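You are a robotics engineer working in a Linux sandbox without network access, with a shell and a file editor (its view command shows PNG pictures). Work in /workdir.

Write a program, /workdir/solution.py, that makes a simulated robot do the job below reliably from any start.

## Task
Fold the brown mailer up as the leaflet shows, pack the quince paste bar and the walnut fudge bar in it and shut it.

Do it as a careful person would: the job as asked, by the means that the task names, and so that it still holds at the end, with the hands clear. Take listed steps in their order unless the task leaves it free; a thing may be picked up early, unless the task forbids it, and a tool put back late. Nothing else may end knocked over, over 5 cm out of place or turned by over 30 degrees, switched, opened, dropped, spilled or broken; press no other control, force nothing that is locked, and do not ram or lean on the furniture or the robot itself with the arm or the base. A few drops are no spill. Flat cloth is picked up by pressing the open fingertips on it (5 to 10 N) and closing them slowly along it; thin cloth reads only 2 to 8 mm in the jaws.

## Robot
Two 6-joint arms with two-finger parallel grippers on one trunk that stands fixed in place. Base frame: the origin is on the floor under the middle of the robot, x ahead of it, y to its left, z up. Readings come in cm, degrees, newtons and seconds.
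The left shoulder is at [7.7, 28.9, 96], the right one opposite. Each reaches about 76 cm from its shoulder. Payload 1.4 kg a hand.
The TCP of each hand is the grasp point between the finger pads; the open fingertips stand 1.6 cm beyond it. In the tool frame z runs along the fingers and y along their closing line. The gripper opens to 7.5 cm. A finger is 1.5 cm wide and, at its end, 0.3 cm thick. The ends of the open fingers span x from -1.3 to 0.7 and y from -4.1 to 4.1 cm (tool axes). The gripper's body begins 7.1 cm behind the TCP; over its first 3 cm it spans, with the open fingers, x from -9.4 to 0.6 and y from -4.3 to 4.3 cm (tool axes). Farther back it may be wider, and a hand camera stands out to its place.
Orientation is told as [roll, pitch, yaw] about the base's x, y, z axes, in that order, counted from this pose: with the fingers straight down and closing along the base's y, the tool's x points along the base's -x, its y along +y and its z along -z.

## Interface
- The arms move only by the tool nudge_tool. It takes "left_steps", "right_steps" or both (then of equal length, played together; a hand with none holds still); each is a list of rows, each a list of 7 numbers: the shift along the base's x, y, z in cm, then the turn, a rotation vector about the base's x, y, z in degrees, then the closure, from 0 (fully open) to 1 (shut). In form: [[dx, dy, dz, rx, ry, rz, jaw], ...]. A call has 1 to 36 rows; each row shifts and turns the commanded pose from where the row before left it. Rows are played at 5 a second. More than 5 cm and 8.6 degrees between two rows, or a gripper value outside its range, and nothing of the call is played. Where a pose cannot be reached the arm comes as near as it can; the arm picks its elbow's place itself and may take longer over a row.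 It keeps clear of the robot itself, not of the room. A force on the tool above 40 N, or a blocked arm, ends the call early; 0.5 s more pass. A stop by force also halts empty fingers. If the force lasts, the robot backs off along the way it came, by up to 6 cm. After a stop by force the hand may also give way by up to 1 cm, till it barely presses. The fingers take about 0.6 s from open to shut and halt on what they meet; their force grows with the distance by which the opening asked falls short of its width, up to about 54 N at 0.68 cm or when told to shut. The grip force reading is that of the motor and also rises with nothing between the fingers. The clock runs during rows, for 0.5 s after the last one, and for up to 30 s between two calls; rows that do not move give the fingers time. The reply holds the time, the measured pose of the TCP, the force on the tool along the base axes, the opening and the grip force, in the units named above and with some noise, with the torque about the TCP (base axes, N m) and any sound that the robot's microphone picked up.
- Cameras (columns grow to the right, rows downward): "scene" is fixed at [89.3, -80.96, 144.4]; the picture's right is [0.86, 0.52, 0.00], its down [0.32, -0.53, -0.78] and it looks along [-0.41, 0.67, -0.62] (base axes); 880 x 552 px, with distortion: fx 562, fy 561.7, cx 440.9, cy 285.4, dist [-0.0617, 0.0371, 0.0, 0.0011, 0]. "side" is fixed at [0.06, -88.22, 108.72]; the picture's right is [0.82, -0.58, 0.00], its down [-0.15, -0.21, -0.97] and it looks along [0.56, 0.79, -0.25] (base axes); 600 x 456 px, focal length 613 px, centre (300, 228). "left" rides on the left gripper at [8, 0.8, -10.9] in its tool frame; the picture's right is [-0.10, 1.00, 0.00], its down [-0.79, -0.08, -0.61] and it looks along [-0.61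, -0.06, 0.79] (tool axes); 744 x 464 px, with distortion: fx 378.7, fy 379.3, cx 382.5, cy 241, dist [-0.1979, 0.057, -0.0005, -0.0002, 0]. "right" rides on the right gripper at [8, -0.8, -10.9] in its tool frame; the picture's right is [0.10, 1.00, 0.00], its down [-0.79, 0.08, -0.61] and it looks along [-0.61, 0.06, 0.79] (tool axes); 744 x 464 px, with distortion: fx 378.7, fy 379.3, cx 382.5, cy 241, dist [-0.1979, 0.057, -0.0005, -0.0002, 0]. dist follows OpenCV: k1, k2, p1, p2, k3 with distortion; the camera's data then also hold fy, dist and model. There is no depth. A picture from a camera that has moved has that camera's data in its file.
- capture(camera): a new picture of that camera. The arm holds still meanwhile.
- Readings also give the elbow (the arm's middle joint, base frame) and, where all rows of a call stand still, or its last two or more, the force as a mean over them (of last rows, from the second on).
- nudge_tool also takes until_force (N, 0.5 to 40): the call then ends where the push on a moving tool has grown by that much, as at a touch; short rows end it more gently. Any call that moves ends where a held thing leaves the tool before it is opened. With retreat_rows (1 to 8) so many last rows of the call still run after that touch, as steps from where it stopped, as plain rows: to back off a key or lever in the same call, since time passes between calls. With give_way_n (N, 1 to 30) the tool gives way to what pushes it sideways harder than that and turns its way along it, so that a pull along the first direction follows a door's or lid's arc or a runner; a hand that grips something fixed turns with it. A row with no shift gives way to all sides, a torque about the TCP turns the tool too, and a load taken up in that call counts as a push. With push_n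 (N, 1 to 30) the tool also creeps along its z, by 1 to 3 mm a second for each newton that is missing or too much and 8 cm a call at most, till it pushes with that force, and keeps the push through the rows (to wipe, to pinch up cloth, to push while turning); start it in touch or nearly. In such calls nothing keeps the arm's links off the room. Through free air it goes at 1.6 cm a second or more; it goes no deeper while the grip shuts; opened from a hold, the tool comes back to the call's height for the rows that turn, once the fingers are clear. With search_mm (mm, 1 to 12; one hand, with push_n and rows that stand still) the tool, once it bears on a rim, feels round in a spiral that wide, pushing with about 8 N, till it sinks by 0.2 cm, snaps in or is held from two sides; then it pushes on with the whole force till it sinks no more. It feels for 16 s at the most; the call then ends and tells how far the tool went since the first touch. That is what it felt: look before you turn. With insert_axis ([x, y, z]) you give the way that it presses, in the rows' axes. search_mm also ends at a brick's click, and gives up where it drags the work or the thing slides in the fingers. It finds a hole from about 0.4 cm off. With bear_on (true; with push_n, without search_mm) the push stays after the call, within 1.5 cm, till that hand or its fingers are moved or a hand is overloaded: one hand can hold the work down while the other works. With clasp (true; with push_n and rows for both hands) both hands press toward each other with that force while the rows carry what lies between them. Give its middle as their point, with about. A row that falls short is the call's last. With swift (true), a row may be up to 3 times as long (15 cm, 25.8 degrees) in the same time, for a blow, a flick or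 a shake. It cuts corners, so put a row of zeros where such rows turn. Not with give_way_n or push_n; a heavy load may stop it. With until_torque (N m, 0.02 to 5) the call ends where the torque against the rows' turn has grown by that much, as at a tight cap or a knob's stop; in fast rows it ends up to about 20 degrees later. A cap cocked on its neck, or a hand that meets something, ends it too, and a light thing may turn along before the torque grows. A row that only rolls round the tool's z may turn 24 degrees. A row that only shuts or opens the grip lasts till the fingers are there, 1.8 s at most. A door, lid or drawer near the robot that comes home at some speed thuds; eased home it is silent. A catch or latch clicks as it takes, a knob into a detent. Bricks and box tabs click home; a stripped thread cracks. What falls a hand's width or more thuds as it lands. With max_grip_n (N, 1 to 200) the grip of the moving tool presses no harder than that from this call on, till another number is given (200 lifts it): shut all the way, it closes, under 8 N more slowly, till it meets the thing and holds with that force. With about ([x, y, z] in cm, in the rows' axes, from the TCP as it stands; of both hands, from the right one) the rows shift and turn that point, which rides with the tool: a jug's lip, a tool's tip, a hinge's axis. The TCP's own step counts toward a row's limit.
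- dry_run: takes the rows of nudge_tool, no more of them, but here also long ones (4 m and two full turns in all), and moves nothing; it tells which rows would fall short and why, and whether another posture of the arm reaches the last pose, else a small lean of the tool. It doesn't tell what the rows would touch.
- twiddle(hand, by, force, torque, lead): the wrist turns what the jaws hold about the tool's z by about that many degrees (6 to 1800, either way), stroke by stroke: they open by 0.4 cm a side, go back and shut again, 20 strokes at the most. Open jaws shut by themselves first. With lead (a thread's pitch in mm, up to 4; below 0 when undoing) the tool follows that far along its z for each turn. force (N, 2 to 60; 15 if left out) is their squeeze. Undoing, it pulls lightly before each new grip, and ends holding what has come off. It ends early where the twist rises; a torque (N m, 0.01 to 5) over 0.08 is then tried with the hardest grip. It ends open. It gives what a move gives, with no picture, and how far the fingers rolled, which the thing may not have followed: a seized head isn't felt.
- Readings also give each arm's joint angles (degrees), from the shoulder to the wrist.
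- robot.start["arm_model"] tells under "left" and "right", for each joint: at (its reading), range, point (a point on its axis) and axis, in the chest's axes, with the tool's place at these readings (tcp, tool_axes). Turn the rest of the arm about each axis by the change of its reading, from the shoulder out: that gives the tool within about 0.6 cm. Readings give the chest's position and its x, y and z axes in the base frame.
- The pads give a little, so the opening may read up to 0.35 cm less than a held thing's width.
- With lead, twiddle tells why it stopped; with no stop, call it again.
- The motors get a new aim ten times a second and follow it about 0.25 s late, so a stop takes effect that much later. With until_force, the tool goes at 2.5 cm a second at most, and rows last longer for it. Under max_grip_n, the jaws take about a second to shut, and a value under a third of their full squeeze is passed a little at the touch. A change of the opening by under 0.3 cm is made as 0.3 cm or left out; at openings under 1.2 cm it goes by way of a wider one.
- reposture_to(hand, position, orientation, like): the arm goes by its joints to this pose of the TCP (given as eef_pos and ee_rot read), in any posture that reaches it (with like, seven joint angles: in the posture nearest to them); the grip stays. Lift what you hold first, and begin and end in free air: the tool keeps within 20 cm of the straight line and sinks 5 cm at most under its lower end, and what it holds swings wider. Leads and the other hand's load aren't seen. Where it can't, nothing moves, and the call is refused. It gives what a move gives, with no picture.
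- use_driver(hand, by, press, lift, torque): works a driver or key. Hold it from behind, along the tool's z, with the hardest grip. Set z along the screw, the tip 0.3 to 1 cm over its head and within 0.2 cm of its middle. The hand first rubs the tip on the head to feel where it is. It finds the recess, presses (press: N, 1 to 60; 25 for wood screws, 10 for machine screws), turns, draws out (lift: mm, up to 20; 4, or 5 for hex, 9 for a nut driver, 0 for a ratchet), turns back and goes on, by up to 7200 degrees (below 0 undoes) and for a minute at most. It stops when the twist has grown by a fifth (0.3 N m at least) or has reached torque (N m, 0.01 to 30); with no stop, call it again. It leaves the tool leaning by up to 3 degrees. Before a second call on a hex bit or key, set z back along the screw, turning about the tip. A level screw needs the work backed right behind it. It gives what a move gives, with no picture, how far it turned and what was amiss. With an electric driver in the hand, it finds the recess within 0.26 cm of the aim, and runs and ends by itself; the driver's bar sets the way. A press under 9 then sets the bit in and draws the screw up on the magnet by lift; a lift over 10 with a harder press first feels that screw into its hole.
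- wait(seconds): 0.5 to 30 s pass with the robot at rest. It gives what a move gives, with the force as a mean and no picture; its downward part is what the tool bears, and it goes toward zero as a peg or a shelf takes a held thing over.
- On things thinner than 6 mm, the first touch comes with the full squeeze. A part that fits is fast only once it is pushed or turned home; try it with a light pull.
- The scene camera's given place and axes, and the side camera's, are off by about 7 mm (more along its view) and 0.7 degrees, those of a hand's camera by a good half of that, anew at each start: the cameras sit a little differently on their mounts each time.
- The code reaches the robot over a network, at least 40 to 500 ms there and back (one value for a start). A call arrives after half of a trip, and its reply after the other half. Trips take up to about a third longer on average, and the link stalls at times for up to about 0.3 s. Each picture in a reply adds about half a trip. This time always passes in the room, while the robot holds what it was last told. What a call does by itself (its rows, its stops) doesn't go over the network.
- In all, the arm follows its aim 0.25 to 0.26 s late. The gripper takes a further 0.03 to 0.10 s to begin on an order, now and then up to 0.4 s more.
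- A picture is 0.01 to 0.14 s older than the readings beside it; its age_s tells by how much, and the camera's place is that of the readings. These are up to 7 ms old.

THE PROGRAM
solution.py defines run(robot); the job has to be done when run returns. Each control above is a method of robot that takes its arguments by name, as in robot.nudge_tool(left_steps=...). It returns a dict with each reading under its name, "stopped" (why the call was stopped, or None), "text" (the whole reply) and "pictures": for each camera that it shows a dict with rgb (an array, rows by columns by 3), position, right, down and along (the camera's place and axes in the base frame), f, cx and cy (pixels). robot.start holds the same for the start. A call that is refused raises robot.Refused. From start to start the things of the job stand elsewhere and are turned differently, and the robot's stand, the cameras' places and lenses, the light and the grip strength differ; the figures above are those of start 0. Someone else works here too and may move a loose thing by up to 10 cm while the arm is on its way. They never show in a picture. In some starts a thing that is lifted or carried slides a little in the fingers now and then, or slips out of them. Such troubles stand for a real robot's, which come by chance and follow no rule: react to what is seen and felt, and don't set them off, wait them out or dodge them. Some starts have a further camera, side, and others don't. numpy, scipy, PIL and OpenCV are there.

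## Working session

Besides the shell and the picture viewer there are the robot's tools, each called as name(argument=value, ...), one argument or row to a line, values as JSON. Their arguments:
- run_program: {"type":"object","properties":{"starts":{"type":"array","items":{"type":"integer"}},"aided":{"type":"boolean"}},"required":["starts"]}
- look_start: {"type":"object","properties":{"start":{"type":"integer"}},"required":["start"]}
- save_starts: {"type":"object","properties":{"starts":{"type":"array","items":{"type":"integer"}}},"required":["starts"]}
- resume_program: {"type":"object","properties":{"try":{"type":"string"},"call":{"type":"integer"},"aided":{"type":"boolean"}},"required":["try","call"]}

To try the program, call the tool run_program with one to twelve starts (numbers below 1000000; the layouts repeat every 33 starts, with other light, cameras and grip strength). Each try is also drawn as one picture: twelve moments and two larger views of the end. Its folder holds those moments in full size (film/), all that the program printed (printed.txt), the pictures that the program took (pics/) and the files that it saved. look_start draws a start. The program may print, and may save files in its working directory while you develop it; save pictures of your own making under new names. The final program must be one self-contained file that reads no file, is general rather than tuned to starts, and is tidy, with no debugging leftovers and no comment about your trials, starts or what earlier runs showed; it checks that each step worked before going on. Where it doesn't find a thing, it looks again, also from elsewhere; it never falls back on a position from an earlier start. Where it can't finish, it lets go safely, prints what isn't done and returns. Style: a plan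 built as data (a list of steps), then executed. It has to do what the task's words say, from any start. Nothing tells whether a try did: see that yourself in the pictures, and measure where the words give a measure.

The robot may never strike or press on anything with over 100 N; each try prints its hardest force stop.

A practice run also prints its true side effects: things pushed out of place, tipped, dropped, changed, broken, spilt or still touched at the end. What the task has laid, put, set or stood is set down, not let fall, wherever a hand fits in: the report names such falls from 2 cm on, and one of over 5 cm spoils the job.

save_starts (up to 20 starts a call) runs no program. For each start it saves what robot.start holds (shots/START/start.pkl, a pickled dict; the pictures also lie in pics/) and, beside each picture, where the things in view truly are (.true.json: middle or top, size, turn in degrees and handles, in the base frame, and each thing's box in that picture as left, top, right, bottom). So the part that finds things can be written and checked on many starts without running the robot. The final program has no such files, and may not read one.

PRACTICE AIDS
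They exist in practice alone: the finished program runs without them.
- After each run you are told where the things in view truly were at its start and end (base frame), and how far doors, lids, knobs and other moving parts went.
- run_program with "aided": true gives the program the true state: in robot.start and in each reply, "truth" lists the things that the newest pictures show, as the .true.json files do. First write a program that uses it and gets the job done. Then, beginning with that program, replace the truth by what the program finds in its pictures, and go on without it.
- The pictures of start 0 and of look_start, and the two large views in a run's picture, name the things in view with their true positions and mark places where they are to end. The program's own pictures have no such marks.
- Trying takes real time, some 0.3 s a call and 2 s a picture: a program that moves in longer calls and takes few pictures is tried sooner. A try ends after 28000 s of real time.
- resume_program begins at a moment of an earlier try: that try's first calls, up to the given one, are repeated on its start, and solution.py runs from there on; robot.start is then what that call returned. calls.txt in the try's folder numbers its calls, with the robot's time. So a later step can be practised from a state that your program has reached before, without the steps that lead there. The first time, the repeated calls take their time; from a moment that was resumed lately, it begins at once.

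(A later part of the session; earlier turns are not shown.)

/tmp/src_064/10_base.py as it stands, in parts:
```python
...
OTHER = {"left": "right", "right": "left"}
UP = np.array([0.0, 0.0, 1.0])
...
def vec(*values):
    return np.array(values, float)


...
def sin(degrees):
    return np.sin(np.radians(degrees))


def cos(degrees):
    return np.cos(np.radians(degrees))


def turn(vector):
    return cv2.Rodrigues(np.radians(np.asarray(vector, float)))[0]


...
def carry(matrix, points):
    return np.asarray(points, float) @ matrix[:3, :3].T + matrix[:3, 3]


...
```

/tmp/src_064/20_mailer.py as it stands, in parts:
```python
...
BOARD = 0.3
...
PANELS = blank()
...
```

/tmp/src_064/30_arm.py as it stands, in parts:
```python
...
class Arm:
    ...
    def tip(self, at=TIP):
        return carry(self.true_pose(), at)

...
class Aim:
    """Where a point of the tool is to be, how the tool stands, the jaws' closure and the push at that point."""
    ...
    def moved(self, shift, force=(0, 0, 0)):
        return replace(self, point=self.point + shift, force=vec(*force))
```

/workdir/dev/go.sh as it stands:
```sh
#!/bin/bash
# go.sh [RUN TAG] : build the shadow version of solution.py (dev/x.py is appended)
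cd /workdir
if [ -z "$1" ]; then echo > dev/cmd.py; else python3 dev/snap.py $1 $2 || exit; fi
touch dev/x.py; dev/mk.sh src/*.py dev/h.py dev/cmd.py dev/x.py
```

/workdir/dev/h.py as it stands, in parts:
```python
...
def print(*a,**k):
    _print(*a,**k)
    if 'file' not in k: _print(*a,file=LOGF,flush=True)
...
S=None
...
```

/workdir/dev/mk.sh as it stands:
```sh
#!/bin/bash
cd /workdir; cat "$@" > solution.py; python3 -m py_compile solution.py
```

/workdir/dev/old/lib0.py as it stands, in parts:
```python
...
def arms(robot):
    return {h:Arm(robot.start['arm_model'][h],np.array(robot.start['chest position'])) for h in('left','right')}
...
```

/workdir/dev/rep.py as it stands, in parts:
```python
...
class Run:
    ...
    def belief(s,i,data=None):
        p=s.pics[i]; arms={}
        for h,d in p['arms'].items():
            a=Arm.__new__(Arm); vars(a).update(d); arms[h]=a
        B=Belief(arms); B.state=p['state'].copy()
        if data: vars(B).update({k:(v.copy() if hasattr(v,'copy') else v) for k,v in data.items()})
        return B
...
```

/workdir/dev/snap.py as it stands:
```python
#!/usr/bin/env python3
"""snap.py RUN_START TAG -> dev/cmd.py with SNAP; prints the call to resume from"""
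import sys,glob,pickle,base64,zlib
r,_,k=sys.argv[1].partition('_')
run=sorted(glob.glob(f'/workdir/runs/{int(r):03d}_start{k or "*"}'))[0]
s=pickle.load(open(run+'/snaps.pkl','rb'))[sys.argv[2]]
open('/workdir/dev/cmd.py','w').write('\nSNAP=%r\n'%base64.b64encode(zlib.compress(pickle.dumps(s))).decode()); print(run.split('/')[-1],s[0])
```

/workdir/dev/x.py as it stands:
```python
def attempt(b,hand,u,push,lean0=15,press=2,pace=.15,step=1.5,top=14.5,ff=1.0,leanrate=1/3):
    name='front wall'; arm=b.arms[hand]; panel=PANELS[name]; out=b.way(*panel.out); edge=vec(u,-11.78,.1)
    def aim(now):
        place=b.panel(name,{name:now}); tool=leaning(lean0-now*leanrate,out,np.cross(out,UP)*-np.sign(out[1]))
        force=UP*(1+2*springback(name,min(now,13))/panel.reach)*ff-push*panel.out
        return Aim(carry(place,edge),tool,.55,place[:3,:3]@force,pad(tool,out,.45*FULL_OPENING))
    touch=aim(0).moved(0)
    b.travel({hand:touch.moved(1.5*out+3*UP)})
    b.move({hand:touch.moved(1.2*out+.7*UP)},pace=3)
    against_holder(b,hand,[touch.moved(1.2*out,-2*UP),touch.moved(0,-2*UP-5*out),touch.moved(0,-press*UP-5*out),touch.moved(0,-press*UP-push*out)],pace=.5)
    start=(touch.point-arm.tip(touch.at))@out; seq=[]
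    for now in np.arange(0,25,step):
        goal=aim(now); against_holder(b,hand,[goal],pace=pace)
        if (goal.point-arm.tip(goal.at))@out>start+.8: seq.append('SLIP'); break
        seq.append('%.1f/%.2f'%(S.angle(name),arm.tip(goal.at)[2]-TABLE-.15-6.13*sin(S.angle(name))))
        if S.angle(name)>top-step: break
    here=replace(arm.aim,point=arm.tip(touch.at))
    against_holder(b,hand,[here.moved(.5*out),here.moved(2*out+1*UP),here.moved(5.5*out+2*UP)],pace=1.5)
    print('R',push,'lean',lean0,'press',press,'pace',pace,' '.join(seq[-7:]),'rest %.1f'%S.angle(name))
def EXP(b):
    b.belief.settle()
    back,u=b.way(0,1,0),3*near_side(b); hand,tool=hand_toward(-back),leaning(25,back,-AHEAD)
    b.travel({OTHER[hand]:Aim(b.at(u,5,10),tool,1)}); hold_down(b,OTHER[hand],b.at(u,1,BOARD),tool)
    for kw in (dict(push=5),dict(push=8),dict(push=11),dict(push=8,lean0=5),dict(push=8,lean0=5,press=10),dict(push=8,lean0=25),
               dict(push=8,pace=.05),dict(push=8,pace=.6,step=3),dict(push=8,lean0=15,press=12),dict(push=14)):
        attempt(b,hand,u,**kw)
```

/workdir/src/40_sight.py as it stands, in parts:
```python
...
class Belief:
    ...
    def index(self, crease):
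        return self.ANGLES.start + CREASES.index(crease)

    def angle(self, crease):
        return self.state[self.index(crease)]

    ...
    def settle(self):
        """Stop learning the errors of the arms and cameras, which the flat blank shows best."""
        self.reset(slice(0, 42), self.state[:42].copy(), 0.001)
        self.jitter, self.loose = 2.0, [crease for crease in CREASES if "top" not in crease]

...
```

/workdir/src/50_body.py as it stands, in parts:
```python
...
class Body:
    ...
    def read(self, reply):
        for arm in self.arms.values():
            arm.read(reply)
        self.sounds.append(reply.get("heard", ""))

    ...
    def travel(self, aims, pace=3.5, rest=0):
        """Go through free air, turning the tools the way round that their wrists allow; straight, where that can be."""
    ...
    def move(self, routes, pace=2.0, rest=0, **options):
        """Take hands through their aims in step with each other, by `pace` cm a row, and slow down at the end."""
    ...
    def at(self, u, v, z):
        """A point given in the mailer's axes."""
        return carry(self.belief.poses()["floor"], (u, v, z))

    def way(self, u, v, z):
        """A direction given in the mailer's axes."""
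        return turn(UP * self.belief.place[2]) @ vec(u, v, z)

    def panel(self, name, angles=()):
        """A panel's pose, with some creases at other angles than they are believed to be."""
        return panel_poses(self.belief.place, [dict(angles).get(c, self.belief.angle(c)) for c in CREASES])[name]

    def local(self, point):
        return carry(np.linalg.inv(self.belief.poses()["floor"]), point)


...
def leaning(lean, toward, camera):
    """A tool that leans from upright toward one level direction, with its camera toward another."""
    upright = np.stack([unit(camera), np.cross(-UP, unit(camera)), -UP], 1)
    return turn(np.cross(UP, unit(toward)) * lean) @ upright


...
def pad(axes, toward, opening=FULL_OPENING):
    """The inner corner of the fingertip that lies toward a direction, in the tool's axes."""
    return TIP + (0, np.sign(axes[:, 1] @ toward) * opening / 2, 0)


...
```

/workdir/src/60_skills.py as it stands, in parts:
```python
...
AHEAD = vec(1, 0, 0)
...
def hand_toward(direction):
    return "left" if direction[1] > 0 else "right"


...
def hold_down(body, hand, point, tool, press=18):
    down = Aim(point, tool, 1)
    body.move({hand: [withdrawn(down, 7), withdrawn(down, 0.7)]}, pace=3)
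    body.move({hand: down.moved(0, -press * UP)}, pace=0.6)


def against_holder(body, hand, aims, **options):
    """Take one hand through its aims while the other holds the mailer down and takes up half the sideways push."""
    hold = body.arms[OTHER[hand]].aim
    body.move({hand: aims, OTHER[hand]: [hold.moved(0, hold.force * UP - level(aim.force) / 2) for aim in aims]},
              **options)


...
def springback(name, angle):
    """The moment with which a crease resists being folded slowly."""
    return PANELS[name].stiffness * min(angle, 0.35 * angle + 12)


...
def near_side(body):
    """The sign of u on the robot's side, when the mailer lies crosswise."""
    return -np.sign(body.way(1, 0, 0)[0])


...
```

```bash
cd /workdir && cat src/65_bars.py src/70_lid.py; cat dev/lg.sh
```

```text
# ---------------------------------------------------------------- handling the bars

BAR_GRIP = 5
TABLE_GRID = np.moveaxis(np.mgrid[18:76:0.2, -66:60:0.2, TABLE:TABLE + 1][..., 0], 0, -1)
WORK_WIDTH = 37         # the folding needs the table clear this far to either side


@dataclass(frozen=True)
class Bar:
    """A kind of bar: its wrapper's colour, its size, and the height at which it is to lie in the box."""
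    name: str
    colour: str
    size: tuple
    shelf: float

    def sightings(self, picture):
        """The patches of its colour that have its size: for each how poor the view is, and the place (x, y, yaw)."""
        plane = TABLE_GRID + UP * 0.62 * self.size[2]
        coloured = sample(picture.likeness(self.colour), picture.project(plane)) > 0.5
        count, patches = cv2.connectedComponents(cv2.dilate(coloured.astype(np.uint8), np.ones((13, 13), np.uint8)))
        for patch in range(1, count):
            points = plane[coloured & (patches == patch)]
            middle, sides, yaw = cv2.minAreaRect(points[:, :2].astype(np.float32))
            yaw += 90 * (sides[1] > sides[0])
            sight = turn(-UP * yaw) @ (picture.place[:3, 3] - (*middle, points[0, 2]))
            expected = self.size[:2] + self.size[2] * abs(sight[:2] / sight[2])
            whole = len(points) > 350 and points[:, 0].min() > plane[0, 0, 0]
            if whole and (abs(np.sort(sides)[::-1] - expected) < (1.8, 1.2)).all():
                place = vec(*middle, yaw)
                cut = sample(picture.hidden, picture.project(self.rim(place) + points[0] * UP), 1).any()
                yield np.linalg.norm(sight) + 100 * cut, place

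    def find(self, pictures):
        """Its place on the table as the best view shows it, or None."""
        found = [sighting for picture in pictures for sighting in self.sightings(picture)]
        return min(found, key=lambda sighting: sighting[0])[1] if found else None

    def lies_in(self, picture, box):
        """Whether a picture shows both its ends on its shelf in the box, and other colours beside it."""
        ends, beside = (block(along, across, [1]) * self.size + self.shelf * UP for along, across in (
            ((-0.45, -0.39, 0.39, 0.45), (-0.3, 0, 0.3)), (np.linspace(-0.4, 0.4, 5), (-0.75, 0.75))))
        views = [(picture, picture.likeness(self.colour), ends, beside)]
        return search(views, box, (2.5, 2.5, 30), (0.5, 0.5, 6), 1)[1] > 0.65

    def rim(self, place):
        corners = block(np.linspace(-0.5, 0.5, 7), (-0.5, 0.5), [0]) * self.size
        return carry(pose(level(place), turn(UP * place)), corners)


QUINCE = Bar("quince paste bar", "red", (13.0, 4.6, 1.9), BOARD)
FUDGE = Bar("walnut fudge bar", "yellow", (12.5, 4.4, 1.7), BOARD + QUINCE.size[2])


def find_bar(body, bar):
    """Look for a bar on the table in the last pictures, and then from other places."""
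    body.bars[bar] = bar.find(body.pictures)
    for y, side in ((36, 170), (20, 150), (46, 185)):
        if body.bars[bar] is None:
            body.travel({hand: viewpoint(vec(50, -s * y, TABLE), bearing(-s * side), 44, 50) for hand, s in SIDE.items()},
                        rest=1)
            pictures = [body.picture(camera) for camera in ("scene",) + HANDS]
            body.bars[bar] = bar.find(pictures)
    if body.bars[bar] is None:
        raise Trouble(f"the {bar.name} is not to be seen")
    return body.bars[bar]


def bar_grips(body, hand, place, leans=(20, 30)):
    """The ways to hold a bar across its middle that a hand reaches; the tool leans toward one end of it."""
    middle, end = vec(*place[:2], TABLE + 0.55), bearing(place[2])
    end = end * np.sign(end @ homeward(body, hand, middle))
    grips = [Aim(middle, leaning(lean, side * end, side * end), 0) for lean in leans for side in (1, -1)]
    return [grip for grip in grips if body.reaches({hand: [over_bar(grip), grip]}, margin=5)]


def over_bar(grip):
    """The aim from which the hand's camera sees the whole of a bar that it is about to take."""
    return grip.moved(9 * UP + 6 * unit(level(grip.axes[:, 0])))


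def rake(body, hand, place):
    """Hook both fingertips behind a bar that lies out of reach and draw it nearer."""
    middle = vec(*place[:2], TABLE + 0.6)
    home, across = homeward(body, hand, middle), bearing(place[2] + 90)
    way = unit(home + 0.5 * across * np.sign(across @ home))
    beyond = -(4.2 + 6 * abs(bearing(place[2]) @ way)) * way
    hook = Aim(middle, leaning(48, way, way), 0.3)
    body.travel({hand: hook.moved(7 * UP + 4 * way)})
    body.move({hand: [hook.moved(beyond + 3 * UP), hook.moved(beyond)]}, pace=1.5)
    body.move({hand: hook.moved(9 * way, 1.5 * way)}, pace=1)
    ease_off(body, {hand: 7 * UP - 2 * way})


def apart(first, second):
    """How far two places of a bar are from each other, its turn included."""
    return np.linalg.norm([*(first - second)[:2], wrap(2 * (first - second)[2]) / 20])


def take_bar(body, bar, leans):
    """Go to a bar, looking twice more on the way, grip it lightly and lift it just off the table. Gives the hand."""
    place = find_bar(body, bar)
    hand = hand_toward(place)
    if not bar_grips(body, hand, place, leans):
        rake(body, hand, place)
        raise Trouble(f"the {bar.name} had to be drawn nearer first")
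    for _ in range(4):
        grips = bar_grips(body, hand, place, leans)
        if not grips:
            break
        body.travel({hand: over_bar(grips[0])}, rest=1)
        aimed, place = place, bar.find([body.picture(hand)])
        if place is None:
            break
        if apart(place, aimed) < 2.5:
            tool = turn(UP * wrap(2 * (place - aimed)[2]) / 2) @ grips[0].axes
            grip = Aim(vec(*place[:2], grips[0].point[2]), tool, 0)
            body.move({hand: grip.moved(3.5 * UP)}, rest=1)
            last = bar.find([body.picture(hand)])
            if last is not None and apart(last, place) < 1.2:
                body.move({hand: grip}, pace=1.2)
                body.move({hand: replace(grip, jaw=1)}, rest=9, max_grip_n=BAR_GRIP)
                body.move({hand: replace(grip.moved(1.6 * UP), jaw=1)}, pace=1)
                body.bars[bar] = None
                still_held(body, hand, bar)
                return hand
    raise Trouble(f"the {bar.name} has been moved")


def still_held(body, hand, bar):
    if abs(body.arms[hand].opening - bar.size[1]) > 0.6:
        raise Trouble(f"the {bar.name} is not in the jaws")


def set_bar_down(body, hand, bar, aim):
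    """Lower a held bar till it rests, open the jaws a little and draw them out."""
    still_held(body, hand, bar)
    body.move({hand: [aim.moved(1.3 * UP), aim.moved(-0.2 * UP)]}, pace=1.2, rest=1)
    free = replace(aim, jaw=1 - (bar.size[1] + 0.9) / FULL_OPENING)
    body.move({hand: free}, rest=3)
    body.move({hand: [free.moved(2.5 * UP), free.moved(9 * UP)]}, pace=1.5)


def room_around(body, bar, place):
    """How far a bar at this place lies from the blank's way to where it is folded, and from the room for folding."""
    rim = bar.rim(place)
    card = np.vstack([panel.rim[::3] for panel in PANELS.values()])
    swept = np.vstack([carry(pose(level(there), turn(UP * there)), card)
                       for there in np.linspace(body.belief.place, crosswise(body), 9)])
    return min(np.linalg.norm(rim[:, None] - swept, axis=2).min() - 1, abs(rim[:, 1]).min() - WORK_WIDTH)


def out_of_the_way(body, bar):
    place = body.bars.get(bar)
    return place is not None and room_around(body, bar, place) > -0.5 and bar_grips(body, hand_toward(place), place, [20])


def clear_bar(body, bar):
    """Put a bar aside where it is clear of the folding, unless it lies so already."""
    find_bar(body, bar)
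    if out_of_the_way(body, bar):
        return
    hand = take_bar(body, bar, (20, 30))
    held = body.arms[hand].aim
    spots = [vec(x, -SIDE[hand] * y, 0) for y in (42, 45, 48) for x in (43, 47)]
    spot = max(spots, key=lambda place: min(room_around(body, bar, place), 2))
    end = unit(level(held.axes[:, 0]))
    aside = Aim(vec(*spot[:2], TABLE + 0.55), turn(UP * wrap(180 - np.degrees(np.arctan2(end[1], end[0])))) @ held.axes, 1)
    body.travel({hand: aside.moved(1.3 * UP)}, pace=2)
    set_bar_down(body, hand, bar, aside)
    body.bars[bar] = spot


def seen_in_box(body, bar, hand):
    """Look down into the box for a bar."""
    body.travel({hand: viewpoint(body.at(0, -3, 2), body.way(SIDE[hand] * 0.95, -0.3, 0), 28, 62)}, rest=1)
    if bar.lies_in(body.picture(hand), body.belief.place):
        body.done.add(bar)
    return bar in body.done


def pack_bar(body, bar):
    """Lay a bar lengthwise in the middle of the box, on whatever lies there already."""
    if body.bars[bar] is None:
        if seen_in_box(body, bar, "left"):
            return
        stand_back(body)
    hand = take_bar(body, bar, [20])

    def holding(u, v, z):
        out = body.way(SIDE[hand], 0, 0)
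        return Aim(body.at(SIDE[hand] * u, v, z), turn(body.way(11, 0, 0)) @ leaning(20, out, out), 1)

    body.travel({hand: holding(22, -3, 2.5), OTHER[hand]: watching(body, OTHER[hand], *VIEWS[0])}, pace=2)
    body.look(OTHER[hand])
    still_held(body, hand, bar)
    body.move({hand: [holding(20, -1.5, 8.5), holding(0, -1.5, 8.5)]}, pace=2)
    still_held(body, hand, bar)
    body.move({hand: holding(0, -0.6, 6)}, pace=1)
    set_bar_down(body, hand, bar, holding(0, -0.2, bar.shelf + 0.55))
    body.move({hand: body.arms[hand].aim.moved(body.way(SIDE[hand] * 3, -2, 4))})
    seen_in_box(body, bar, hand)


# ---------------------------------------------------------------- shutting the lid

def slanting(out, up, lean):
    """A tool that lies in a panel's plane and leans outward from `up`, its camera on the outer side."""
    along, across = -sin(lean) * out - cos(lean) * up, cos(lean) * out - sin(lean) * up
    return np.stack([across, np.cross(along, across), along], 1)


def tuck_grip(body, hand, tuck, lid, press=0.0, jaw=1):
    """The aim at which a hand pinches the tuck flap and presses down through the lid, so that the box stays put."""
    place = body.panel("tuck flap", {"tuck flap": max(tuck, 8 - lid), "lid": lid})
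    tool = slanting(place[:3, 0] * SIDE[hand], place[:3, 1], 38)
    return Aim(carry(place, spot("tuck flap", 1.6, 0)), tool, jaw, -press * UP)


def pinch_tuck(body, hand):
    angles = body.belief.angle("tuck flap"), body.belief.angle("lid")
    first = tuck_grip(body, hand, *angles, jaw=0.4)
    body.travel({hand: withdrawn(first, 6).moved(body.way(SIDE[hand] * 10, 0, 0))})
    body.move({hand: [withdrawn(first, 6), first]}, pace=1.5)
    body.move({hand: tuck_grip(body, hand, *angles)}, rest=4, max_grip_n=20)


def release_tuck(body, hand, tuck, lid):
    body.move({hand: [tuck_grip(body, hand, tuck, lid), tuck_grip(body, hand, tuck, lid, jaw=0.6)]}, pace=0.5, rest=2)
    clear = withdrawn(body.arms[hand].aim, 7)
    body.move({hand: [clear, clear.moved(body.way(SIDE[hand] * 16, 0, 0))]})
    body.belief.guess("tuck flap", tuck, 8)
    body.belief.guess("lid", lid, 8)


def fold_wing(body, hand):
    """Sweep a wing forward and squeeze it against the lid, so far that it springs back to square."""
    name, holder, place = f"{hand} wing", OTHER[hand], body.panel("lid", {"lid": 0})
    tool = slanting(place[:3, 0] * SIDE[hand], place[:3, 1], 60) @ turn(180 * UP)

    def fork(now, share, opening=None):
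        point, opening = vec(SIDE[hand] * 12.3, 18.4, -0.2), opening or 2.3 + 4.1 * sin(np.clip(now, -20, 90))
        push = pressing(body, name, {name: now, "lid": 0}, point, tool)
        return replace(push, jaw=1 - opening / FULL_OPENING, at=pad(tool, place[:3, 2], opening), force=push.force * share)

    pinch_tuck(body, holder)
    body.move({holder: tuck_grip(body, holder, 0, 0, 8)}, pace=0.5)
    start = min(body.belief.angle(name) - 25, 60)
    first = fork(start, 0)
    body.travel({hand: withdrawn(first, 6)})
    body.move({hand: first})
    sweep = [fork(now, 0.6) for now in np.linspace(start + 35, 128, 6)]
    body.trace({hand: sweep + [fork(138, 0.5, 3.8), fork(150, 0.3, 2.3)]}, rest=1)
    body.wait(5)
    body.move({hand: [fork(130, 0.2, 4.5), fork(100, 0), fork(70, 0)]}, pace=0.8)
    body.move({hand: body.arms[hand].aim.moved(body.way(SIDE[hand] * 12, 0, 3))})
    release_tuck(body, holder, 0, 0)
    body.belief.guess(name, 90, 8)


def crease_tuck(body, hand="right", angle=95):
    """Bend the tuck flap forward, and then the lid, till its wings are in the box."""
    pinch_tuck(body, hand)
    now = body.belief.angle("tuck flap")
    body.move({hand: [tuck_grip(body, hand, *step, 7) for step in np.linspace((now, -3), (angle, -15), 8)]}, pace=0.5, rest=12)
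    body.move({hand: [tuck_grip(body, hand, 75, -8, 4), tuck_grip(body, hand, 52, 0, 4)]}, pace=0.5)
    body.trace({hand: [tuck_grip(body, hand, *step, 3) for step in ((48, 12), (45, 22), (42, 29), (38, 35))]}, rest=2)
    body.wait(3)
    body.move({hand: tuck_grip(body, hand, 43, 26)}, pace=0.5)
    release_tuck(body, hand, 48, 16)


def back_box(body, hand):
    """Set a finger against the middle of the back wall, nudging the box a little to be sure of the touch."""
    out, back = body.way(SIDE[hand], 0, 0), body.way(0, 1, 0)
    tool = turn(UP * 11 * SIDE[hand]) @ turn(body.way(-8, 0, 0)) @ leaning(45, out, -out)
    touch = Aim(body.at(-SIDE[hand] * 1.5, 6.3, 4.6), tool, 1)
    body.travel({hand: touch.moved(14 * out + 2.5 * back + 5 * UP)})
    body.move({hand: [touch.moved(2 * out + 2.5 * back + 3 * UP), touch.moved(2 * back)]})
    body.move({hand: touch}, pace=0.4, rest=2)


def tuck_in(body, hand="right", opening=3.7):
    """With one finger on the tuck flap and one on the lid, steer the flap inside the front wall and shut the lid."""
    back_box(body, OTHER[hand])
    body.look(shift=1, yaw=4)
    out, backer = body.way(SIDE[hand], 0, 0), body.arms[OTHER[hand]]
    backing = replace(backer.aim, point=backer.tip())

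    def tool_for(lid):
        return turn(body.way(max(lid - 34, 12), 0, 0)) @ leaning(18, out, out)

    def fork(now, lid):
        push = pressing(body, "tuck flap", {"tuck flap": now, "lid": lid}, spot("tuck flap", 3.3, 0, 0.35), tool_for(lid))
        return replace(push, jaw=1 - opening / FULL_OPENING, at=pad(push.axes, body.way(0, -1, 0), opening),
                       force=push.force * np.interp(now, (55, 105), (0, 1)))

    def cap(lid, push, opening=6.5):
        place, tool = body.panel("lid", {"lid": lid}), tool_for(min(lid, 70))
        return Aim(carry(place, spot("lid", 8.2, 0, 0.35)), tool, 1 - opening / FULL_OPENING, push * place[:3, 2],
                   pad(tool, UP, opening))

    first = fork(body.belief.angle("tuck flap") - 15, body.belief.angle("lid"))
    body.travel({hand: withdrawn(first, 4)})
    body.move({hand: first}, pace=1.5)
    path = [(54, 26), (59, 37), (67, 45), (80, 47), (95, 49), (107, 51), (112, 52), (112, 58), (111, 64), (109, 70), (109, 70)]
    forks = [fork(*step) for step in path]
    body.trace({hand: forks, backer.name: [backing.moved(0, -0.7 * level(aim.force)) for aim in forks]}, rest=1)
    body.move({hand: [cap(71, 2, opening), cap(72, 2)], backer.name: [backing, backing.moved(body.way(0, 1, 0))]}, pace=0.5)
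    body.move({hand: [cap(80, 3), cap(90, 4), cap(92, 10)]}, pace=0.5, rest=25)
    ease_off(body, {hand: 8 * UP, backer.name: -8 * backing.axes[:, 2]})
    body.belief.guess("lid", 88, 10)
    body.belief.guess("tuck flap", 88, 10)
    body.belief.loosen(1, 4)
#!/bin/bash
# lg.sh RUN_START FROM TO [exclude regex]
r=${1%_*}; k=${1#*_}; f=$(printf "/workdir/runs/%03d_start%s/log.txt" $r $k)
sed -n "/^== $2/,/^== $3/p" $f | grep -a -v -E "${4:-stand_back|let_go}" | sed 's/-0\.0\b/0/g; s/ 0\.0\b/ 0/g; s/(0\.0\b/(0/g; s/,74\.[12] /,/; s/ t0)/)/; s/ True / /; s/  */ /g' | cut -c1-${C:-170}
```

```bash
cd /workdir && cat dev/h.py | cut -c1-220
```

```text
import pickle, base64, zlib, time, traceback
np.set_printoptions(precision=1, suppress=True, linewidth=200)
SHORT={'brown mailer ':'','left ':'L','right ':'R','front ':'f','back ':'b','inner wall':'in','outer wall':'out','wall top':'top','lid wing':'wing','tuck flap':'tuck'}
def short(k):
    for a,b in SHORT.items(): k=k.replace(a,b)
    return k
BARS={b.name:b for b in (QUINCE,FUDGE)}
LOGF=open('log.txt','w')
def log(*a): print(*a,file=LOGF,flush=True)
_print=print
def print(*a,**k):
    _print(*a,**k)
    if 'file' not in k: _print(*a,file=LOGF,flush=True)
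def arm_data(a): return {q:(dict(vars(w)) if q=='aim' else w) for q,w in vars(a).items()}
class Spy:
    """wraps the robot: keeps truth and call count; the program itself never sees the truth"""
    def __init__(s,robot):
        s.robot=robot; s.start=robot.start; s.Refused=robot.Refused; s.T={}; s.n=0; s.r=robot.start; s.take(robot.start)
        s.snaps={}; s.pics=[]; s.last={}; s.tag=''; s.npic=0; s.fits=[]
    def take(s,r):
        s.seen=[]
        for t in r.get('truth') or []:
            o=s.T.get(t['name']); s.T[t['name']]=t; s.seen.append(t['name'])
            if o and t['name'] in BARS and np.linalg.norm(np.subtract(o['centre'],t['centre']))>.4: log('   ',t['name'],np.round(t['centre'],1),'y%.0f t%.0f'%(t['yaw'],t.get('tilt',0)))
        if 'time' in r and 'left_eef_pos' in r: s.r=r
    def __getattr__(s,name):
        def f(**kw):
            r=getattr(s.robot,name)(**kw); s.n+=1; s.take(r)
            extra={k:v for k,v in r.items() if not k.startswith(('left_','right_','chest','left joints','right joints')) and k not in('stopped','text','time','truth','pictures','stops so far','taken')}
            if extra or r.get('stopped'): log('  EXTRA',s.n,name,extra,r.get('stopped'))
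            return r
        return f
    def angle(s,c): return s.T.get('brown mailer '+c.replace('wing','lid wing'),{'now':np.nan})['now']
    def place(s):
        m=s.T.get('brown mailer',{'centre':[0,0,0],'yaw':0}); return np.r_[m['centre'][:2],m['yaw']]
    def M(s):
        m=s.T.get('brown mailer')
        return 'M(%.1f,%.1f,%.1f y%.0f t%.0f)'%(*m['centre'],m['yaw'],m['tilt']) if m else ''
    def changed(s):
        o=[]
        for c in CREASES:
            v=s.angle(c)
            if abs(v-s.last.get(c,0))>=1.5: o.append('%s=%.0f'%(short(c),v)); s.last[c]=v
        m=s.T.get('brown mailer')
        if m:
            p=np.r_[m['centre'],m['yaw']/5,m['tilt']/5]
            if abs(p-s.last.get('M',0)).max()>.25: o.append(s.M()); s.last['M']=p
        return ' '.join(o)
    def errors(s,B,lim=3):
        e=B.place-s.place(); e[2]=wrap(e[2])
        return 'err(%.1f %.1f %.1f) '%tuple(e)+' '.join('%s=%.0f/%.0f'%(short(c),B.angle(c),s.angle(c)) for c in CREASES if abs(B.angle(c)-s.angle(c))>lim)
    def mark(s,b,tag):
        d={k:v for k,v in vars(b).items() if k not in('robot','arms','belief','pictures','bars','done') and not callable(v)}
        d['arms']={h:arm_data(a) for h,a in b.arms.items()}
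        d['belief']={k:v for k,v in vars(b.belief).items() if k!='arms'}
        d['bars']={k.name:v for k,v in b.bars.items()}; d['done']={getattr(k,'name',k) for k in b.done}
        s.tag=tag; s.snaps[tag]=(s.n,tag,pickle.dumps(d)); pickle.dump(s.snaps,open('snaps.pkl','wb'))
def restore(b,blob):
    d=pickle.loads(blob)
    for h,a in d.pop('arms').items():
        a['aim']=Aim(**a['aim']); vars(b.arms[h]).update(a)
    bd=d.pop('belief'); vars(b.belief).update(bd)
    if 'loose' not in bd and b.belief.jitter>1: b.belief.loose=[c for c in CREASES if 'top' not in c]
    b.bars={BARS[k]:v for k,v in d.pop('bars').items()}; b.done={BARS.get(k,k) for k in d.pop('done')}; vars(b).update(d)
S=None
def wrapped(cls,name):
    def deco(f):
        old=getattr(cls,name); setattr(cls,name,lambda *a,**k:f(old,*a,**k))
    return deco
WANT=[]
@wrapped(Body,'trace')
def _(old,b,routes,*a,**k):
    WANT[:]=[dict(zip(routes,x)) for x in zip(*routes.values())]
    try: return old(b,routes,*a,**k)
    finally: WANT.clear()
@wrapped(Body,'move')
def _(old,b,routes,*a,**k):
    try: return old(b,routes,*a,**k)
    finally:
        o=[]; W=WANT.pop(0) if WANT else None
        for h in routes:
            A=b.arms[h]; p=b.local(A.tip(A.aim.at)); e=p-b.local((W[h] if W else A.aim).point); F=turn(-UP*b.belief.place[2])@A.force
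            o.append('%s(%.1f %.1f %.1f)'%(h[0],*p)+('e(%.1f %.1f %.1f)'%tuple(e) if np.linalg.norm(e)>.5 else '')+('F(%.0f %.0f %.0f)'%tuple(F) if np.linalg.norm(F)>5 else '')+('w%.2f g%.0f'%(A.opening,S.r[h+'_grasp_for
        who=[f.name for f in traceback.extract_stack() if f.name not in('_','<lambda>','move','trace','travel','against_holder')][-1]
        log(' ',S.n,who,' '.join(o),S.changed())
@wrapped(Body,'picture')
def _(old,b,camera):
    reply=b.robot.capture(camera=camera); shot=reply['pictures'][camera]; b.sounds.append(reply.get('heard',''))
    P=Picture(camera,shot,b.belief); P.number=len(S.pics)
    S.pics.append(dict(call=S.n,tag=S.tag,camera=camera,shot={k:v for k,v in shot.items() if k!='rgb'},arms={h:arm_data(a) for h,a in b.arms.items()},
                       state=b.belief.state.copy(),truth=dict(S.T),seen=list(S.seen)))
    return P
TALLY=[0,0]
@wrapped(Belief,'fit')
def _(old,B,pictures):
    r=old(B,pictures); TALLY[:]=r[2:]; return r
@wrapped(Belief,'learn')
def _(old,B,pictures,*a,**k):
    rec=dict(tag=S.tag,pics=[p.number for p in pictures],belief={k:(v.copy() if hasattr(v,'copy') else v) for k,v in vars(B).items() if k!='arms'},a=a,k=k)
    ok=old(B,pictures,*a,**k); rec['after']=B.state.copy(); S.fits.append(rec)
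    seen,met=TALLY
    log(' look#%d'%(len(S.fits)-1),S.n,''.join(p.camera[0] for p in pictures),ok,'%d/%d'%(met,seen),S.errors(B),'|',S.changed())
    return ok
@wrapped(Bar,'find')
def _(old,bar,pictures,*a,**k):
    place=old(bar,pictures,*a,**k); t=S.T.get(bar.name)
    e=None if place is None or not t else np.r_[place[:2]-t['centre'][:2],wrap(2*(place[2]-t['yaw']))/2]
    log(' bar',bar.name[:6],[p.number for p in pictures],place,'err',e)
    return place
def dump(): pickle.dump((S.pics,S.fits),open('looks.pkl','wb'))
def shadow(number,step):
    count=[0]
    def action(b):
        count[0]+=1; S.mark(b,'%d.%d'%(number,count[0])); dump()
        log('== %s %s call %d t%.0f'%(S.tag,step.goal,S.n,S.r['time']),S.M(),S.errors(b.belief))
        if STOP and number>=STOP[0]: raise KeyboardInterrupt
        return step.action(b)
    return replace(step,action=action)
STOP=[]
real_run=run
def boot(robot):
    global S
    S=Spy(robot); b=Body(S); first=0
    if 'SNAP' in globals():
        S.n,tag,blob=pickle.loads(zlib.decompress(base64.b64decode(SNAP))); restore(b,blob); first=int(tag.split('.')[0])
        b.pictures=[b.picture(c) for c in ('scene',)+HANDS]
    return b,first
def run(robot):
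    global Body
    b,first=boot(robot); PLAN[:]=[shadow(i,st) for i,st in enumerate(PLAN)][first:]
    kind=Body; Body=lambda r:b; t0=time.process_time()
    try: EXP(b) if 'EXP' in globals() else real_run(S)
    except KeyboardInterrupt: pass
    except Exception: print(traceback.format_exc()[-900:])
    finally: Body=kind; dump()
    print('END',S.tag,'call',S.n,'t%.0f'%S.r['time'],'cpu%.0f'%(time.process_time()-t0),'pics',len(S.pics),S.M(),S.errors(b.belief))
    print('tries',' '.join(k for k in S.snaps if not k.endswith('.1')))
def side_state(b,hand,t=''):
    o,tp,i=(S.angle(f'{hand} {n}') for n in ('outer wall','wall top','inner wall')); A=b.arms[hand]
    u=9.32+6.1*cos(o)+.68*cos(o+tp)+6.17*cos(o+tp+i); z=.15+6.1*sin(o)+.68*sin(o+tp)+6.17*sin(o+tp+i)
    print(t,'w%.2f g%.1f'%(A.opening,S.r[hand+'_grasp_force']),b.local(A.tip()),'Fz%.0f'%A.force[2],'%.1f %.1f %.1f tab %.2f %.2f'%(o,tp,i,u,z),
          'walls %.1f %.1f ears %.1f %.1f'%tuple(S.angle(n) for n in ('front wall','back wall',hand+' front ear',hand+' back ear')),S.M()[-14:],''.join(b.sounds))
```

```bash
cd /workdir && python3 - <<'E'
s=open('dev/x.py').read()
i=s.index('    for kw in')
s=s[:i]+'''    for kw in (dict(push=5,lean0=5),dict(push=5,lean0=0),dict(push=5,lean0=-5),dict(push=5,lean0=5,leanrate=0),dict(push=5,lean0=5,leanrate=1),dict(push=5,lean0=5,press=10),
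               dict(push=5,lean0=2,leanrate=-.5),dict(push=11,lean0=5,ff=1.2),dict(push=11,lean0=0),dict(push=8,lean0=5,top=30,step=2)):
        attempt(b,hand,u,**kw)
'''
s=s.replace("np.arange(0,25,step)","np.arange(0,40,step)")
open('dev/x.py','w').write(s)
E
dev/go.sh 65_1 4.1
```

```text
065_start1 71
```

resume_program(
  try="065_start1",
  call=71,
  aided=true,
)

```text
start 1: the program ran to its end; ended at 331 s after 123 calls; force stops 0; side effects: sweets box is still touched; picture: runs/067_start1/film.png
truly, at the start (base frame, cm): brown mailer middle [38.7, -9.2, 74.1], turned -118.0 degrees; quince paste bar middle [45.6, 25.8, 74.9], turned -127.0 degrees; brown mailer inside top [39.0, -9.4, 74.3], turned -118.0 degrees; walnut fudge bar middle [46.0, -40.2, 74.8], turned -36.0 degrees; brown mailer right inner wall middle [29.8, -26.1, 74.1], turned to 0.0 degrees (shut 90.0, open 0.0); brown mailer right wall top middle [31.3, -23.2, 74.1], turned to 0.0 degrees (shut 90.0, open 0.0); brown mailer right back ear middle [40.9, -23.4, 74.1], turned to 0.0 degrees (shut 90.0, open 0.0); brown mailer right outer wall middle [32.9, -20.2, 74.1], turned to -0.0 degrees (shut 90.0, open 0.0); brown mailer right lid wing middle [49.1, -26.5, 74.1], turned to 0.0 degrees (shut 90.0, open 0.0); brown mailer right front ear middle [25.7, -15.4, 74.1], turned to -0.0 degrees (shut 90.0, open 0.0); brown mailer left front ear middle [36.5, 5.0, 74.1], turned to -0.0 degrees (shut 90.0, open 0.0); brown mailer back wall middle [46.4, -13.3, 74.1], turned to -0.0 degrees (shut 90.0, open 0.0); brown mailer front wall middle [31.0, -5.2, 74.1], turned to -0.0 degrees (shut 90.0, open 0.0); brown mailer lid middle [53.9, -17.3, 74.1],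 turned to 0.0 degrees (shut 90.0, open 0.0); brown mailer left outer wall middle [44.5, 1.8, 74.1], turned to -0.0 degrees (shut 90.0, open 0.0); brown mailer left wall top middle [46.1, 4.8, 74.1], turned to 0.0 degrees (shut 90.0, open 0.0)
truly, at the end (base frame, cm): brown mailer middle [38.2, 8.1, 74.1], turned -177.0 degrees; quince paste bar middle [42.2, 41.5, 74.9], turned 180.0 degrees; brown mailer inside top [38.3, 7.7, 74.3], turned -177.0 degrees; walnut fudge bar middle [42.7, -41.5, 74.8], turned 1.0 degrees; brown mailer front wall middle [37.8, 16.8, 74.2], turned to 0.6 degrees (shut 90.0, open 0.0); brown mailer back wall middle [38.7, -0.6, 74.2], turned to 0.0 degrees (shut 90.0, open 0.0); brown mailer right outer wall middle [25.9, 7.5, 74.2], turned to 0.0 degrees (shut 90.0, open 0.0); brown mailer right front ear middle [26.4, 16.1, 74.2], turned to 0.0 degrees (shut 90.0, open 0.0); brown mailer right back ear middle [27.2, -1.0, 74.2], turned to 0.0 degrees (shut 90.0, open 0.0); brown mailer right wall top middle [22.5, 7.4, 74.2], turned to -0.0 degrees (shut 90.0, open 0.0); brown mailer left outer wall middle [50.6, 8.7, 74.2], turned to 0.2 degrees (shut 90.0, open 0.0); brown mailer left front ear middle [49.3, 17.2, 74.2], turned to 0.1 degrees (shut 90.0, open 0.0); brown mailer left back ear middle [50.1, 0.1, 74.2], turned to 0.0 degrees (shut 90.0, open 0.0); brown mailer lid middle [39.1, -9.1, 74.2], turned to -0.0 degrees (shut 90.0, open 0.0); brown mailer right inner wall middle [19.1, 7.2, 74.2], turned to -0.0 degrees (shut 90.0, open 0.0); brown mailer right lid wing middle [28.6, -9.7, 74.2], turned to 0.0 degrees (shut 90.0, open 0.0)
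truly, parts that move: brown mailer right inner wall turns from 90 (shut) to 0 (open) degrees: 0 at the start, 0 to 0 on the way, -0 at the end; brown mailer right wall top turns from 90 (shut) to 0 (open) degrees: 0 at the start, 0 to 0 on the way, -0 at the end; brown mailer right back ear turns from 90 (shut) to 0 (open) degrees: 0 at the start, 0 to 0 on the way, 0 at the end; brown mailer right outer wall turns from 90 (shut) to 0 (open) degrees: -0 at the start, -0 to -0 on the way, 0 at the end; brown mailer right lid wing turns from 90 (shut) to 0 (open) degrees: 0 at the start, 0 to 0 on the way, 0 at the end; brown mailer right front ear turns from 90 (shut) to 0 (open) degrees: -0 at the start, -0 to -0 on the way, 0 at the end; brown mailer left front ear turns from 90 (shut) to 0 (open) degrees: -0 at the start, -0 to 0.1 on the way, 0.1 at the end; brown mailer back wall turns from 90 (shut) to 0 (open) degrees: -0 at the start, -0 to -0 on the way, 0 at the end
R 5 lean 5 press 2 pace 0.15 1.1/-0.03 2.5/-0.01 2.9/-0.02 4.8/-0.03 6.6/-0.02 7.8/-0.02 SLIP rest 0.0
R 5 lean 0 press 2 pace 0.15 SLIP rest 0.0
R 5 lean -5 press 2 pace 0.15 0.0/0.37 0.0/0.37 0.0/0.58 0.0/0.61 0.0/0.83 0.0/0.95 SLIP rest 0.0
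R 5 lean 5 press 2 pace 0.15 3.0/-0.08 4.5/-0.06 5.7/-0.08 7.1/-0.08 8.4/-0.05 9.4/-0.05 SLIP rest 0.0
R 5 lean 5 press 2 pace 0.15 2.9/-0.05 4.8/-0.04 5.7/-0.05 7.3/-0.04 8.5/-0.03 9.5/-0.04 SLIP rest 0.0
R 5 lean 5 press 10 pace 0.15 2.4/-0.09 2.7/-0.09 4.6/-0.09 7.1/-0.07 8.6/-0.01 9.3/-0.03 SLIP rest 0.0
R 5 lean 2 press 2 pace 0.15 0.5/-0.02 0.8/-0.01 2.5/-0.01 3.7/0.00 4.4/-0.02 SLIP rest 0.6
R 11 lean 5 press 2 pace 0.15 6.3/-0.09 8.3/-0.10 9.9/-0.10 10.3/-0.09 11.8/-0.10 11.9/-0.09 13.3/-0.07 rest 0.0
R 11 lean 0 press 2 pace 0.15 0.1/0.09 0.0/0.10 SLIP rest 0.0
R 8 lean 5 press 2 pace 0.15 7.5/-0.10 9.2/-0.09 10.5/-0.09 12.2/-0.07 14.6/-0.06 15.3/-0.07 SLIP rest 0.6
END  call 194 t330 cpu1 pics 3 M(38.2,8.1,74.1 y-177 t0) err(-0.0 0.3 -0.4) 
tries
```

```bash
cd /workdir && cat > dev/x.py <<'E'
def attempt(b,hand,u,push,lean0=15,press=2,pace=.15,step=1.5,top=14.5,ff=1.0,leanrate=1/3,opening=3.4,yaw=0):
    name='front wall'; arm=b.arms[hand]; panel=PANELS[name]; out=b.way(*panel.out); edge=vec(u,-11.78,.1)
    def aim(now):
        place=b.panel(name,{name:now}); tool=turn(UP*yaw)@leaning(lean0-now*leanrate,out,np.cross(out,UP)*-np.sign(out[1]))
        force=UP*(1+2*springback(name,min(now,13))/panel.reach)*ff-push*panel.out
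        return Aim(carry(place,edge),tool,1-opening/7.5,place[:3,:3]@force,pad(tool,out,opening))
    touch=aim(0).moved(0)
    b.travel({hand:touch.moved(1.5*out+3*UP)})
    b.move({hand:touch.moved(1.2*out+.7*UP)},pace=3)
    against_holder(b,hand,[touch.moved(1.2*out,-2*UP),touch.moved(0,-2*UP-5*out),touch.moved(0,-press*UP-5*out),touch.moved(0,-press*UP-push*out)],pace=.5)
    start=(touch.point-arm.tip(touch.at))@out; seq=[]
    for now in np.arange(0,40,step):
        goal=aim(now); against_holder(b,hand,[goal],pace=pace)
        if (goal.point-arm.tip(goal.at))@out>start+.8: seq.append('SLIP'); break
        p=b.local(arm.tip(goal.at)); F=turn(-UP*b.belief.place[2])@arm.force
        seq.append('%.1f/%.2f/u%.2f/v%.2f'%(S.angle(name),p[2]-.15-6.13*sin(S.angle(name)),p[0]-u,p[1]+5.65+6.13*cos(S.angle(name))))
        if S.angle(name)>top-step: break
    here=replace(arm.aim,point=arm.tip(touch.at))
    against_holder(b,hand,[here.moved(.5*out),here.moved(2*out+1*UP),here.moved(5.5*out+2*UP)],pace=1.5)
    print('R',push,'lean',lean0,'yaw',yaw,' '.join(seq),'F',F,'rest %.1f'%S.angle(name))
def EXP(b):
    b.belief.settle()
    back,u=b.way(0,1,0),3*near_side(b); hand,tool=hand_toward(-back),leaning(25,back,-AHEAD)
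    b.travel({OTHER[hand]:Aim(b.at(u,5,10),tool,1)}); hold_down(b,OTHER[hand],b.at(u,1,BOARD),tool)
    for kw in (dict(push=8,lean0=15),dict(push=8,lean0=15,yaw=12),dict(push=8,lean0=15,yaw=-12),dict(push=11,lean0=5,opening=5,top=30,step=2)):
        attempt(b,hand,u,**kw)
E
dev/go.sh 65_1 4.1
```

```text
065_start1 71
```

resume_program(
  try="065_start1",
  call=71,
  aided=true,
)

```text
start 1: the program ran to its end; ended at 217 s after 54 calls; force stops 0; side effects: sweets box is still touched; sweets box front is still touched; picture: runs/068_start1/film.png
truly, at the start (base frame, cm): brown mailer middle [38.7, -9.2, 74.1], turned -118.0 degrees; quince paste bar middle [45.6, 25.8, 74.9], turned -127.0 degrees; brown mailer inside top [39.0, -9.4, 74.3], turned -118.0 degrees; walnut fudge bar middle [46.0, -40.2, 74.8], turned -36.0 degrees; brown mailer right inner wall middle [29.8, -26.1, 74.1], turned to 0.0 degrees (shut 90.0, open 0.0); brown mailer right wall top middle [31.3, -23.2, 74.1], turned to 0.0 degrees (shut 90.0, open 0.0); brown mailer right back ear middle [40.9, -23.4, 74.1], turned to 0.0 degrees (shut 90.0, open 0.0); brown mailer right outer wall middle [32.9, -20.2, 74.1], turned to -0.0 degrees (shut 90.0, open 0.0); brown mailer right lid wing middle [49.1, -26.5, 74.1], turned to 0.0 degrees (shut 90.0, open 0.0); brown mailer right front ear middle [25.7, -15.4, 74.1], turned to -0.0 degrees (shut 90.0, open 0.0); brown mailer left front ear middle [36.5, 5.0, 74.1], turned to -0.0 degrees (shut 90.0, open 0.0); brown mailer back wall middle [46.4, -13.3, 74.1], turned to -0.0 degrees (shut 90.0, open 0.0); brown mailer front wall middle [31.0, -5.2, 74.1], turned to -0.0 degrees (shut 90.0, open 0.0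); brown mailer lid middle [53.9, -17.3, 74.1], turned to 0.0 degrees (shut 90.0, open 0.0); brown mailer left outer wall middle [44.5, 1.8, 74.1], turned to -0.0 degrees (shut 90.0, open 0.0); brown mailer left wall top middle [46.1, 4.8, 74.1], turned to 0.0 degrees (shut 90.0, open 0.0)
truly, at the end (base frame, cm): brown mailer middle [38.2, 8.1, 74.2], turned -177.0 degrees; quince paste bar middle [42.2, 41.5, 74.9], turned 180.0 degrees; brown mailer inside top [38.2, 7.7, 74.3], turned -177.0 degrees; walnut fudge bar middle [42.7, -41.5, 74.8], turned 1.0 degrees; brown mailer front wall middle [37.8, 16.8, 74.2], turned to 1.2 degrees (shut 90.0, open 0.0); brown mailer back wall middle [38.6, -0.6, 74.2], turned to -0.0 degrees (shut 90.0, open 0.0); brown mailer right front ear middle [26.3, 16.2, 74.2], turned to 0.0 degrees (shut 90.0, open 0.0); brown mailer right outer wall middle [25.8, 7.6, 74.2], turned to 0.0 degrees (shut 90.0, open 0.0); brown mailer right back ear middle [27.1, -1.0, 74.2], turned to 0.0 degrees (shut 90.0, open 0.0); brown mailer right wall top middle [22.4, 7.4, 74.2], turned to -0.0 degrees (shut 90.0, open 0.0); brown mailer left front ear middle [49.3, 17.2, 74.2], turned to 0.1 degrees (shut 90.0, open 0.0); brown mailer left outer wall middle [50.6, 8.7, 74.2], turned to 0.3 degrees (shut 90.0, open 0.0); brown mailer lid middle [39.0, -9.1, 74.2], turned to -0.0 degrees (shut 90.0, open 0.0); brown mailer left back ear middle [50.1, 0.1, 74.2], turned to 0.0 degrees (shut 90.0, open 0.0); brown mailer right inner wall middle [19.1, 7.2, 74.2], turned to 0.0 degrees (shut 90.0, open 0.0); brown mailer right lid wing middle [28.6, -9.6, 74.2], turned to 0.0 degrees (shut 90.0, open 0.0)
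truly, parts that move: brown mailer right inner wall turns from 90 (shut) to 0 (open) degrees: 0 at the start, 0 to 0 on the way, 0 at the end; brown mailer right wall top turns from 90 (shut) to 0 (open) degrees: 0 at the start, 0 to 0 on the way, -0 at the end; brown mailer right back ear turns from 90 (shut) to 0 (open) degrees: 0 at the start, 0 to 0 on the way, 0 at the end; brown mailer right outer wall turns from 90 (shut) to 0 (open) degrees: -0 at the start, -0 to -0 on the way, 0 at the end; brown mailer right lid wing turns from 90 (shut) to 0 (open) degrees: 0 at the start, 0 to 0 on the way, 0 at the end; brown mailer right front ear turns from 90 (shut) to 0 (open) degrees: -0 at the start, -0 to -0 on the way, 0 at the end; brown mailer left front ear turns from 90 (shut) to 0 (open) degrees: -0 at the start, -0 to 0.1 on the way, 0.1 at the end; brown mailer back wall turns from 90 (shut) to 0 (open) degrees: -0 at the start, -0 to -0 on the way, -0 at the end
R 8 lean 15 yaw 0 0.0/-0.05/u-0.06/v0.07 0.8/-0.04/u-0.05/v0.06 1.6/-0.06/u-0.05/v0.07 4.3/-0.07/u-0.05/v0.05 5.6/-0.05/u-0.06/v0.05 8.0/-0.05/u-0.05/v0.03 8.4/-0.03/u-0.03/v0.05 10.1/-0.03/u-0.02/v0.04 11.1/-0.02/u-0.03/v0.04 SLIP F [-1.7 -8.7 -3.2] rest 0.0
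R 8 lean 15 yaw 12 0.4/-0.04/u0.17/v-0.08 1.2/-0.06/u0.16/v-0.07 2.2/-0.05/u0.18/v-0.05 4.4/-0.07/u0.15/v-0.08 5.6/-0.08/u0.18/v-0.07 7.2/-0.07/u0.18/v-0.10 9.3/-0.06/u0.18/v-0.07 SLIP F [-0.  -9.1 -2.1] rest 0.0
R 8 lean 15 yaw -12 0.0/-0.03/u0.11/v-0.07 0.1/-0.04/u0.11/v-0.08 3.0/-0.06/u0.12/v-0.10 4.7/-0.03/u0.12/v-0.07 6.2/-0.05/u0.11/v-0.08 7.8/-0.02/u0.12/v-0.09 8.8/0.00/u0.11/v-0.08 SLIP F [-1.1 -8.5 -2.8] rest 0.0
^^^^^^^^^^^^^^^^^^^^^^^^^^^^^^^^^^^^^^^^^^^^^^^^^^^^^^^^^^^^^^^^^^^^^^^^^^^^^^^^^^^^^^^^^^^^^^^^^
              **options)
              ^^^^^^^^^^
  File "solution.py", line 1891, in <lambda>
    old=getattr(cls,name); setattr(cls,name,lambda *a,**k:f(old,*a,**k))
                                                          ~^^^^^^^^^^^^
  File "solution.py", line 1901, in _
    try: return old(b,routes,*a,**k)
                ~~~^^^^^^^^^^^^^^^^^
  File "solution.py", line 789, in move
    self.play(arms, commands + commands[-1:] * rest, **options)
    ~~~~~~~~~^^^^^^^^^^^^^^^^^^^^^^^^^^^^^^^^^^^^^^^^^^^^^^^^^^
  File "solution.py", line 820, in play
    raise Trouble(f"the move was cut short ({reply['stopped'] or short})")
<run_path>.Trouble: the move was cut short (stopped in row 3 (left hand): the arm was blocked (hand on something outside); the commanded pose is now the measured one)

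END  call 125 t217 cpu1 pics 3 M(38.2,8.1,74.1 y-177 t0) err(-0.0 0.3 -0.4) 
tries
```

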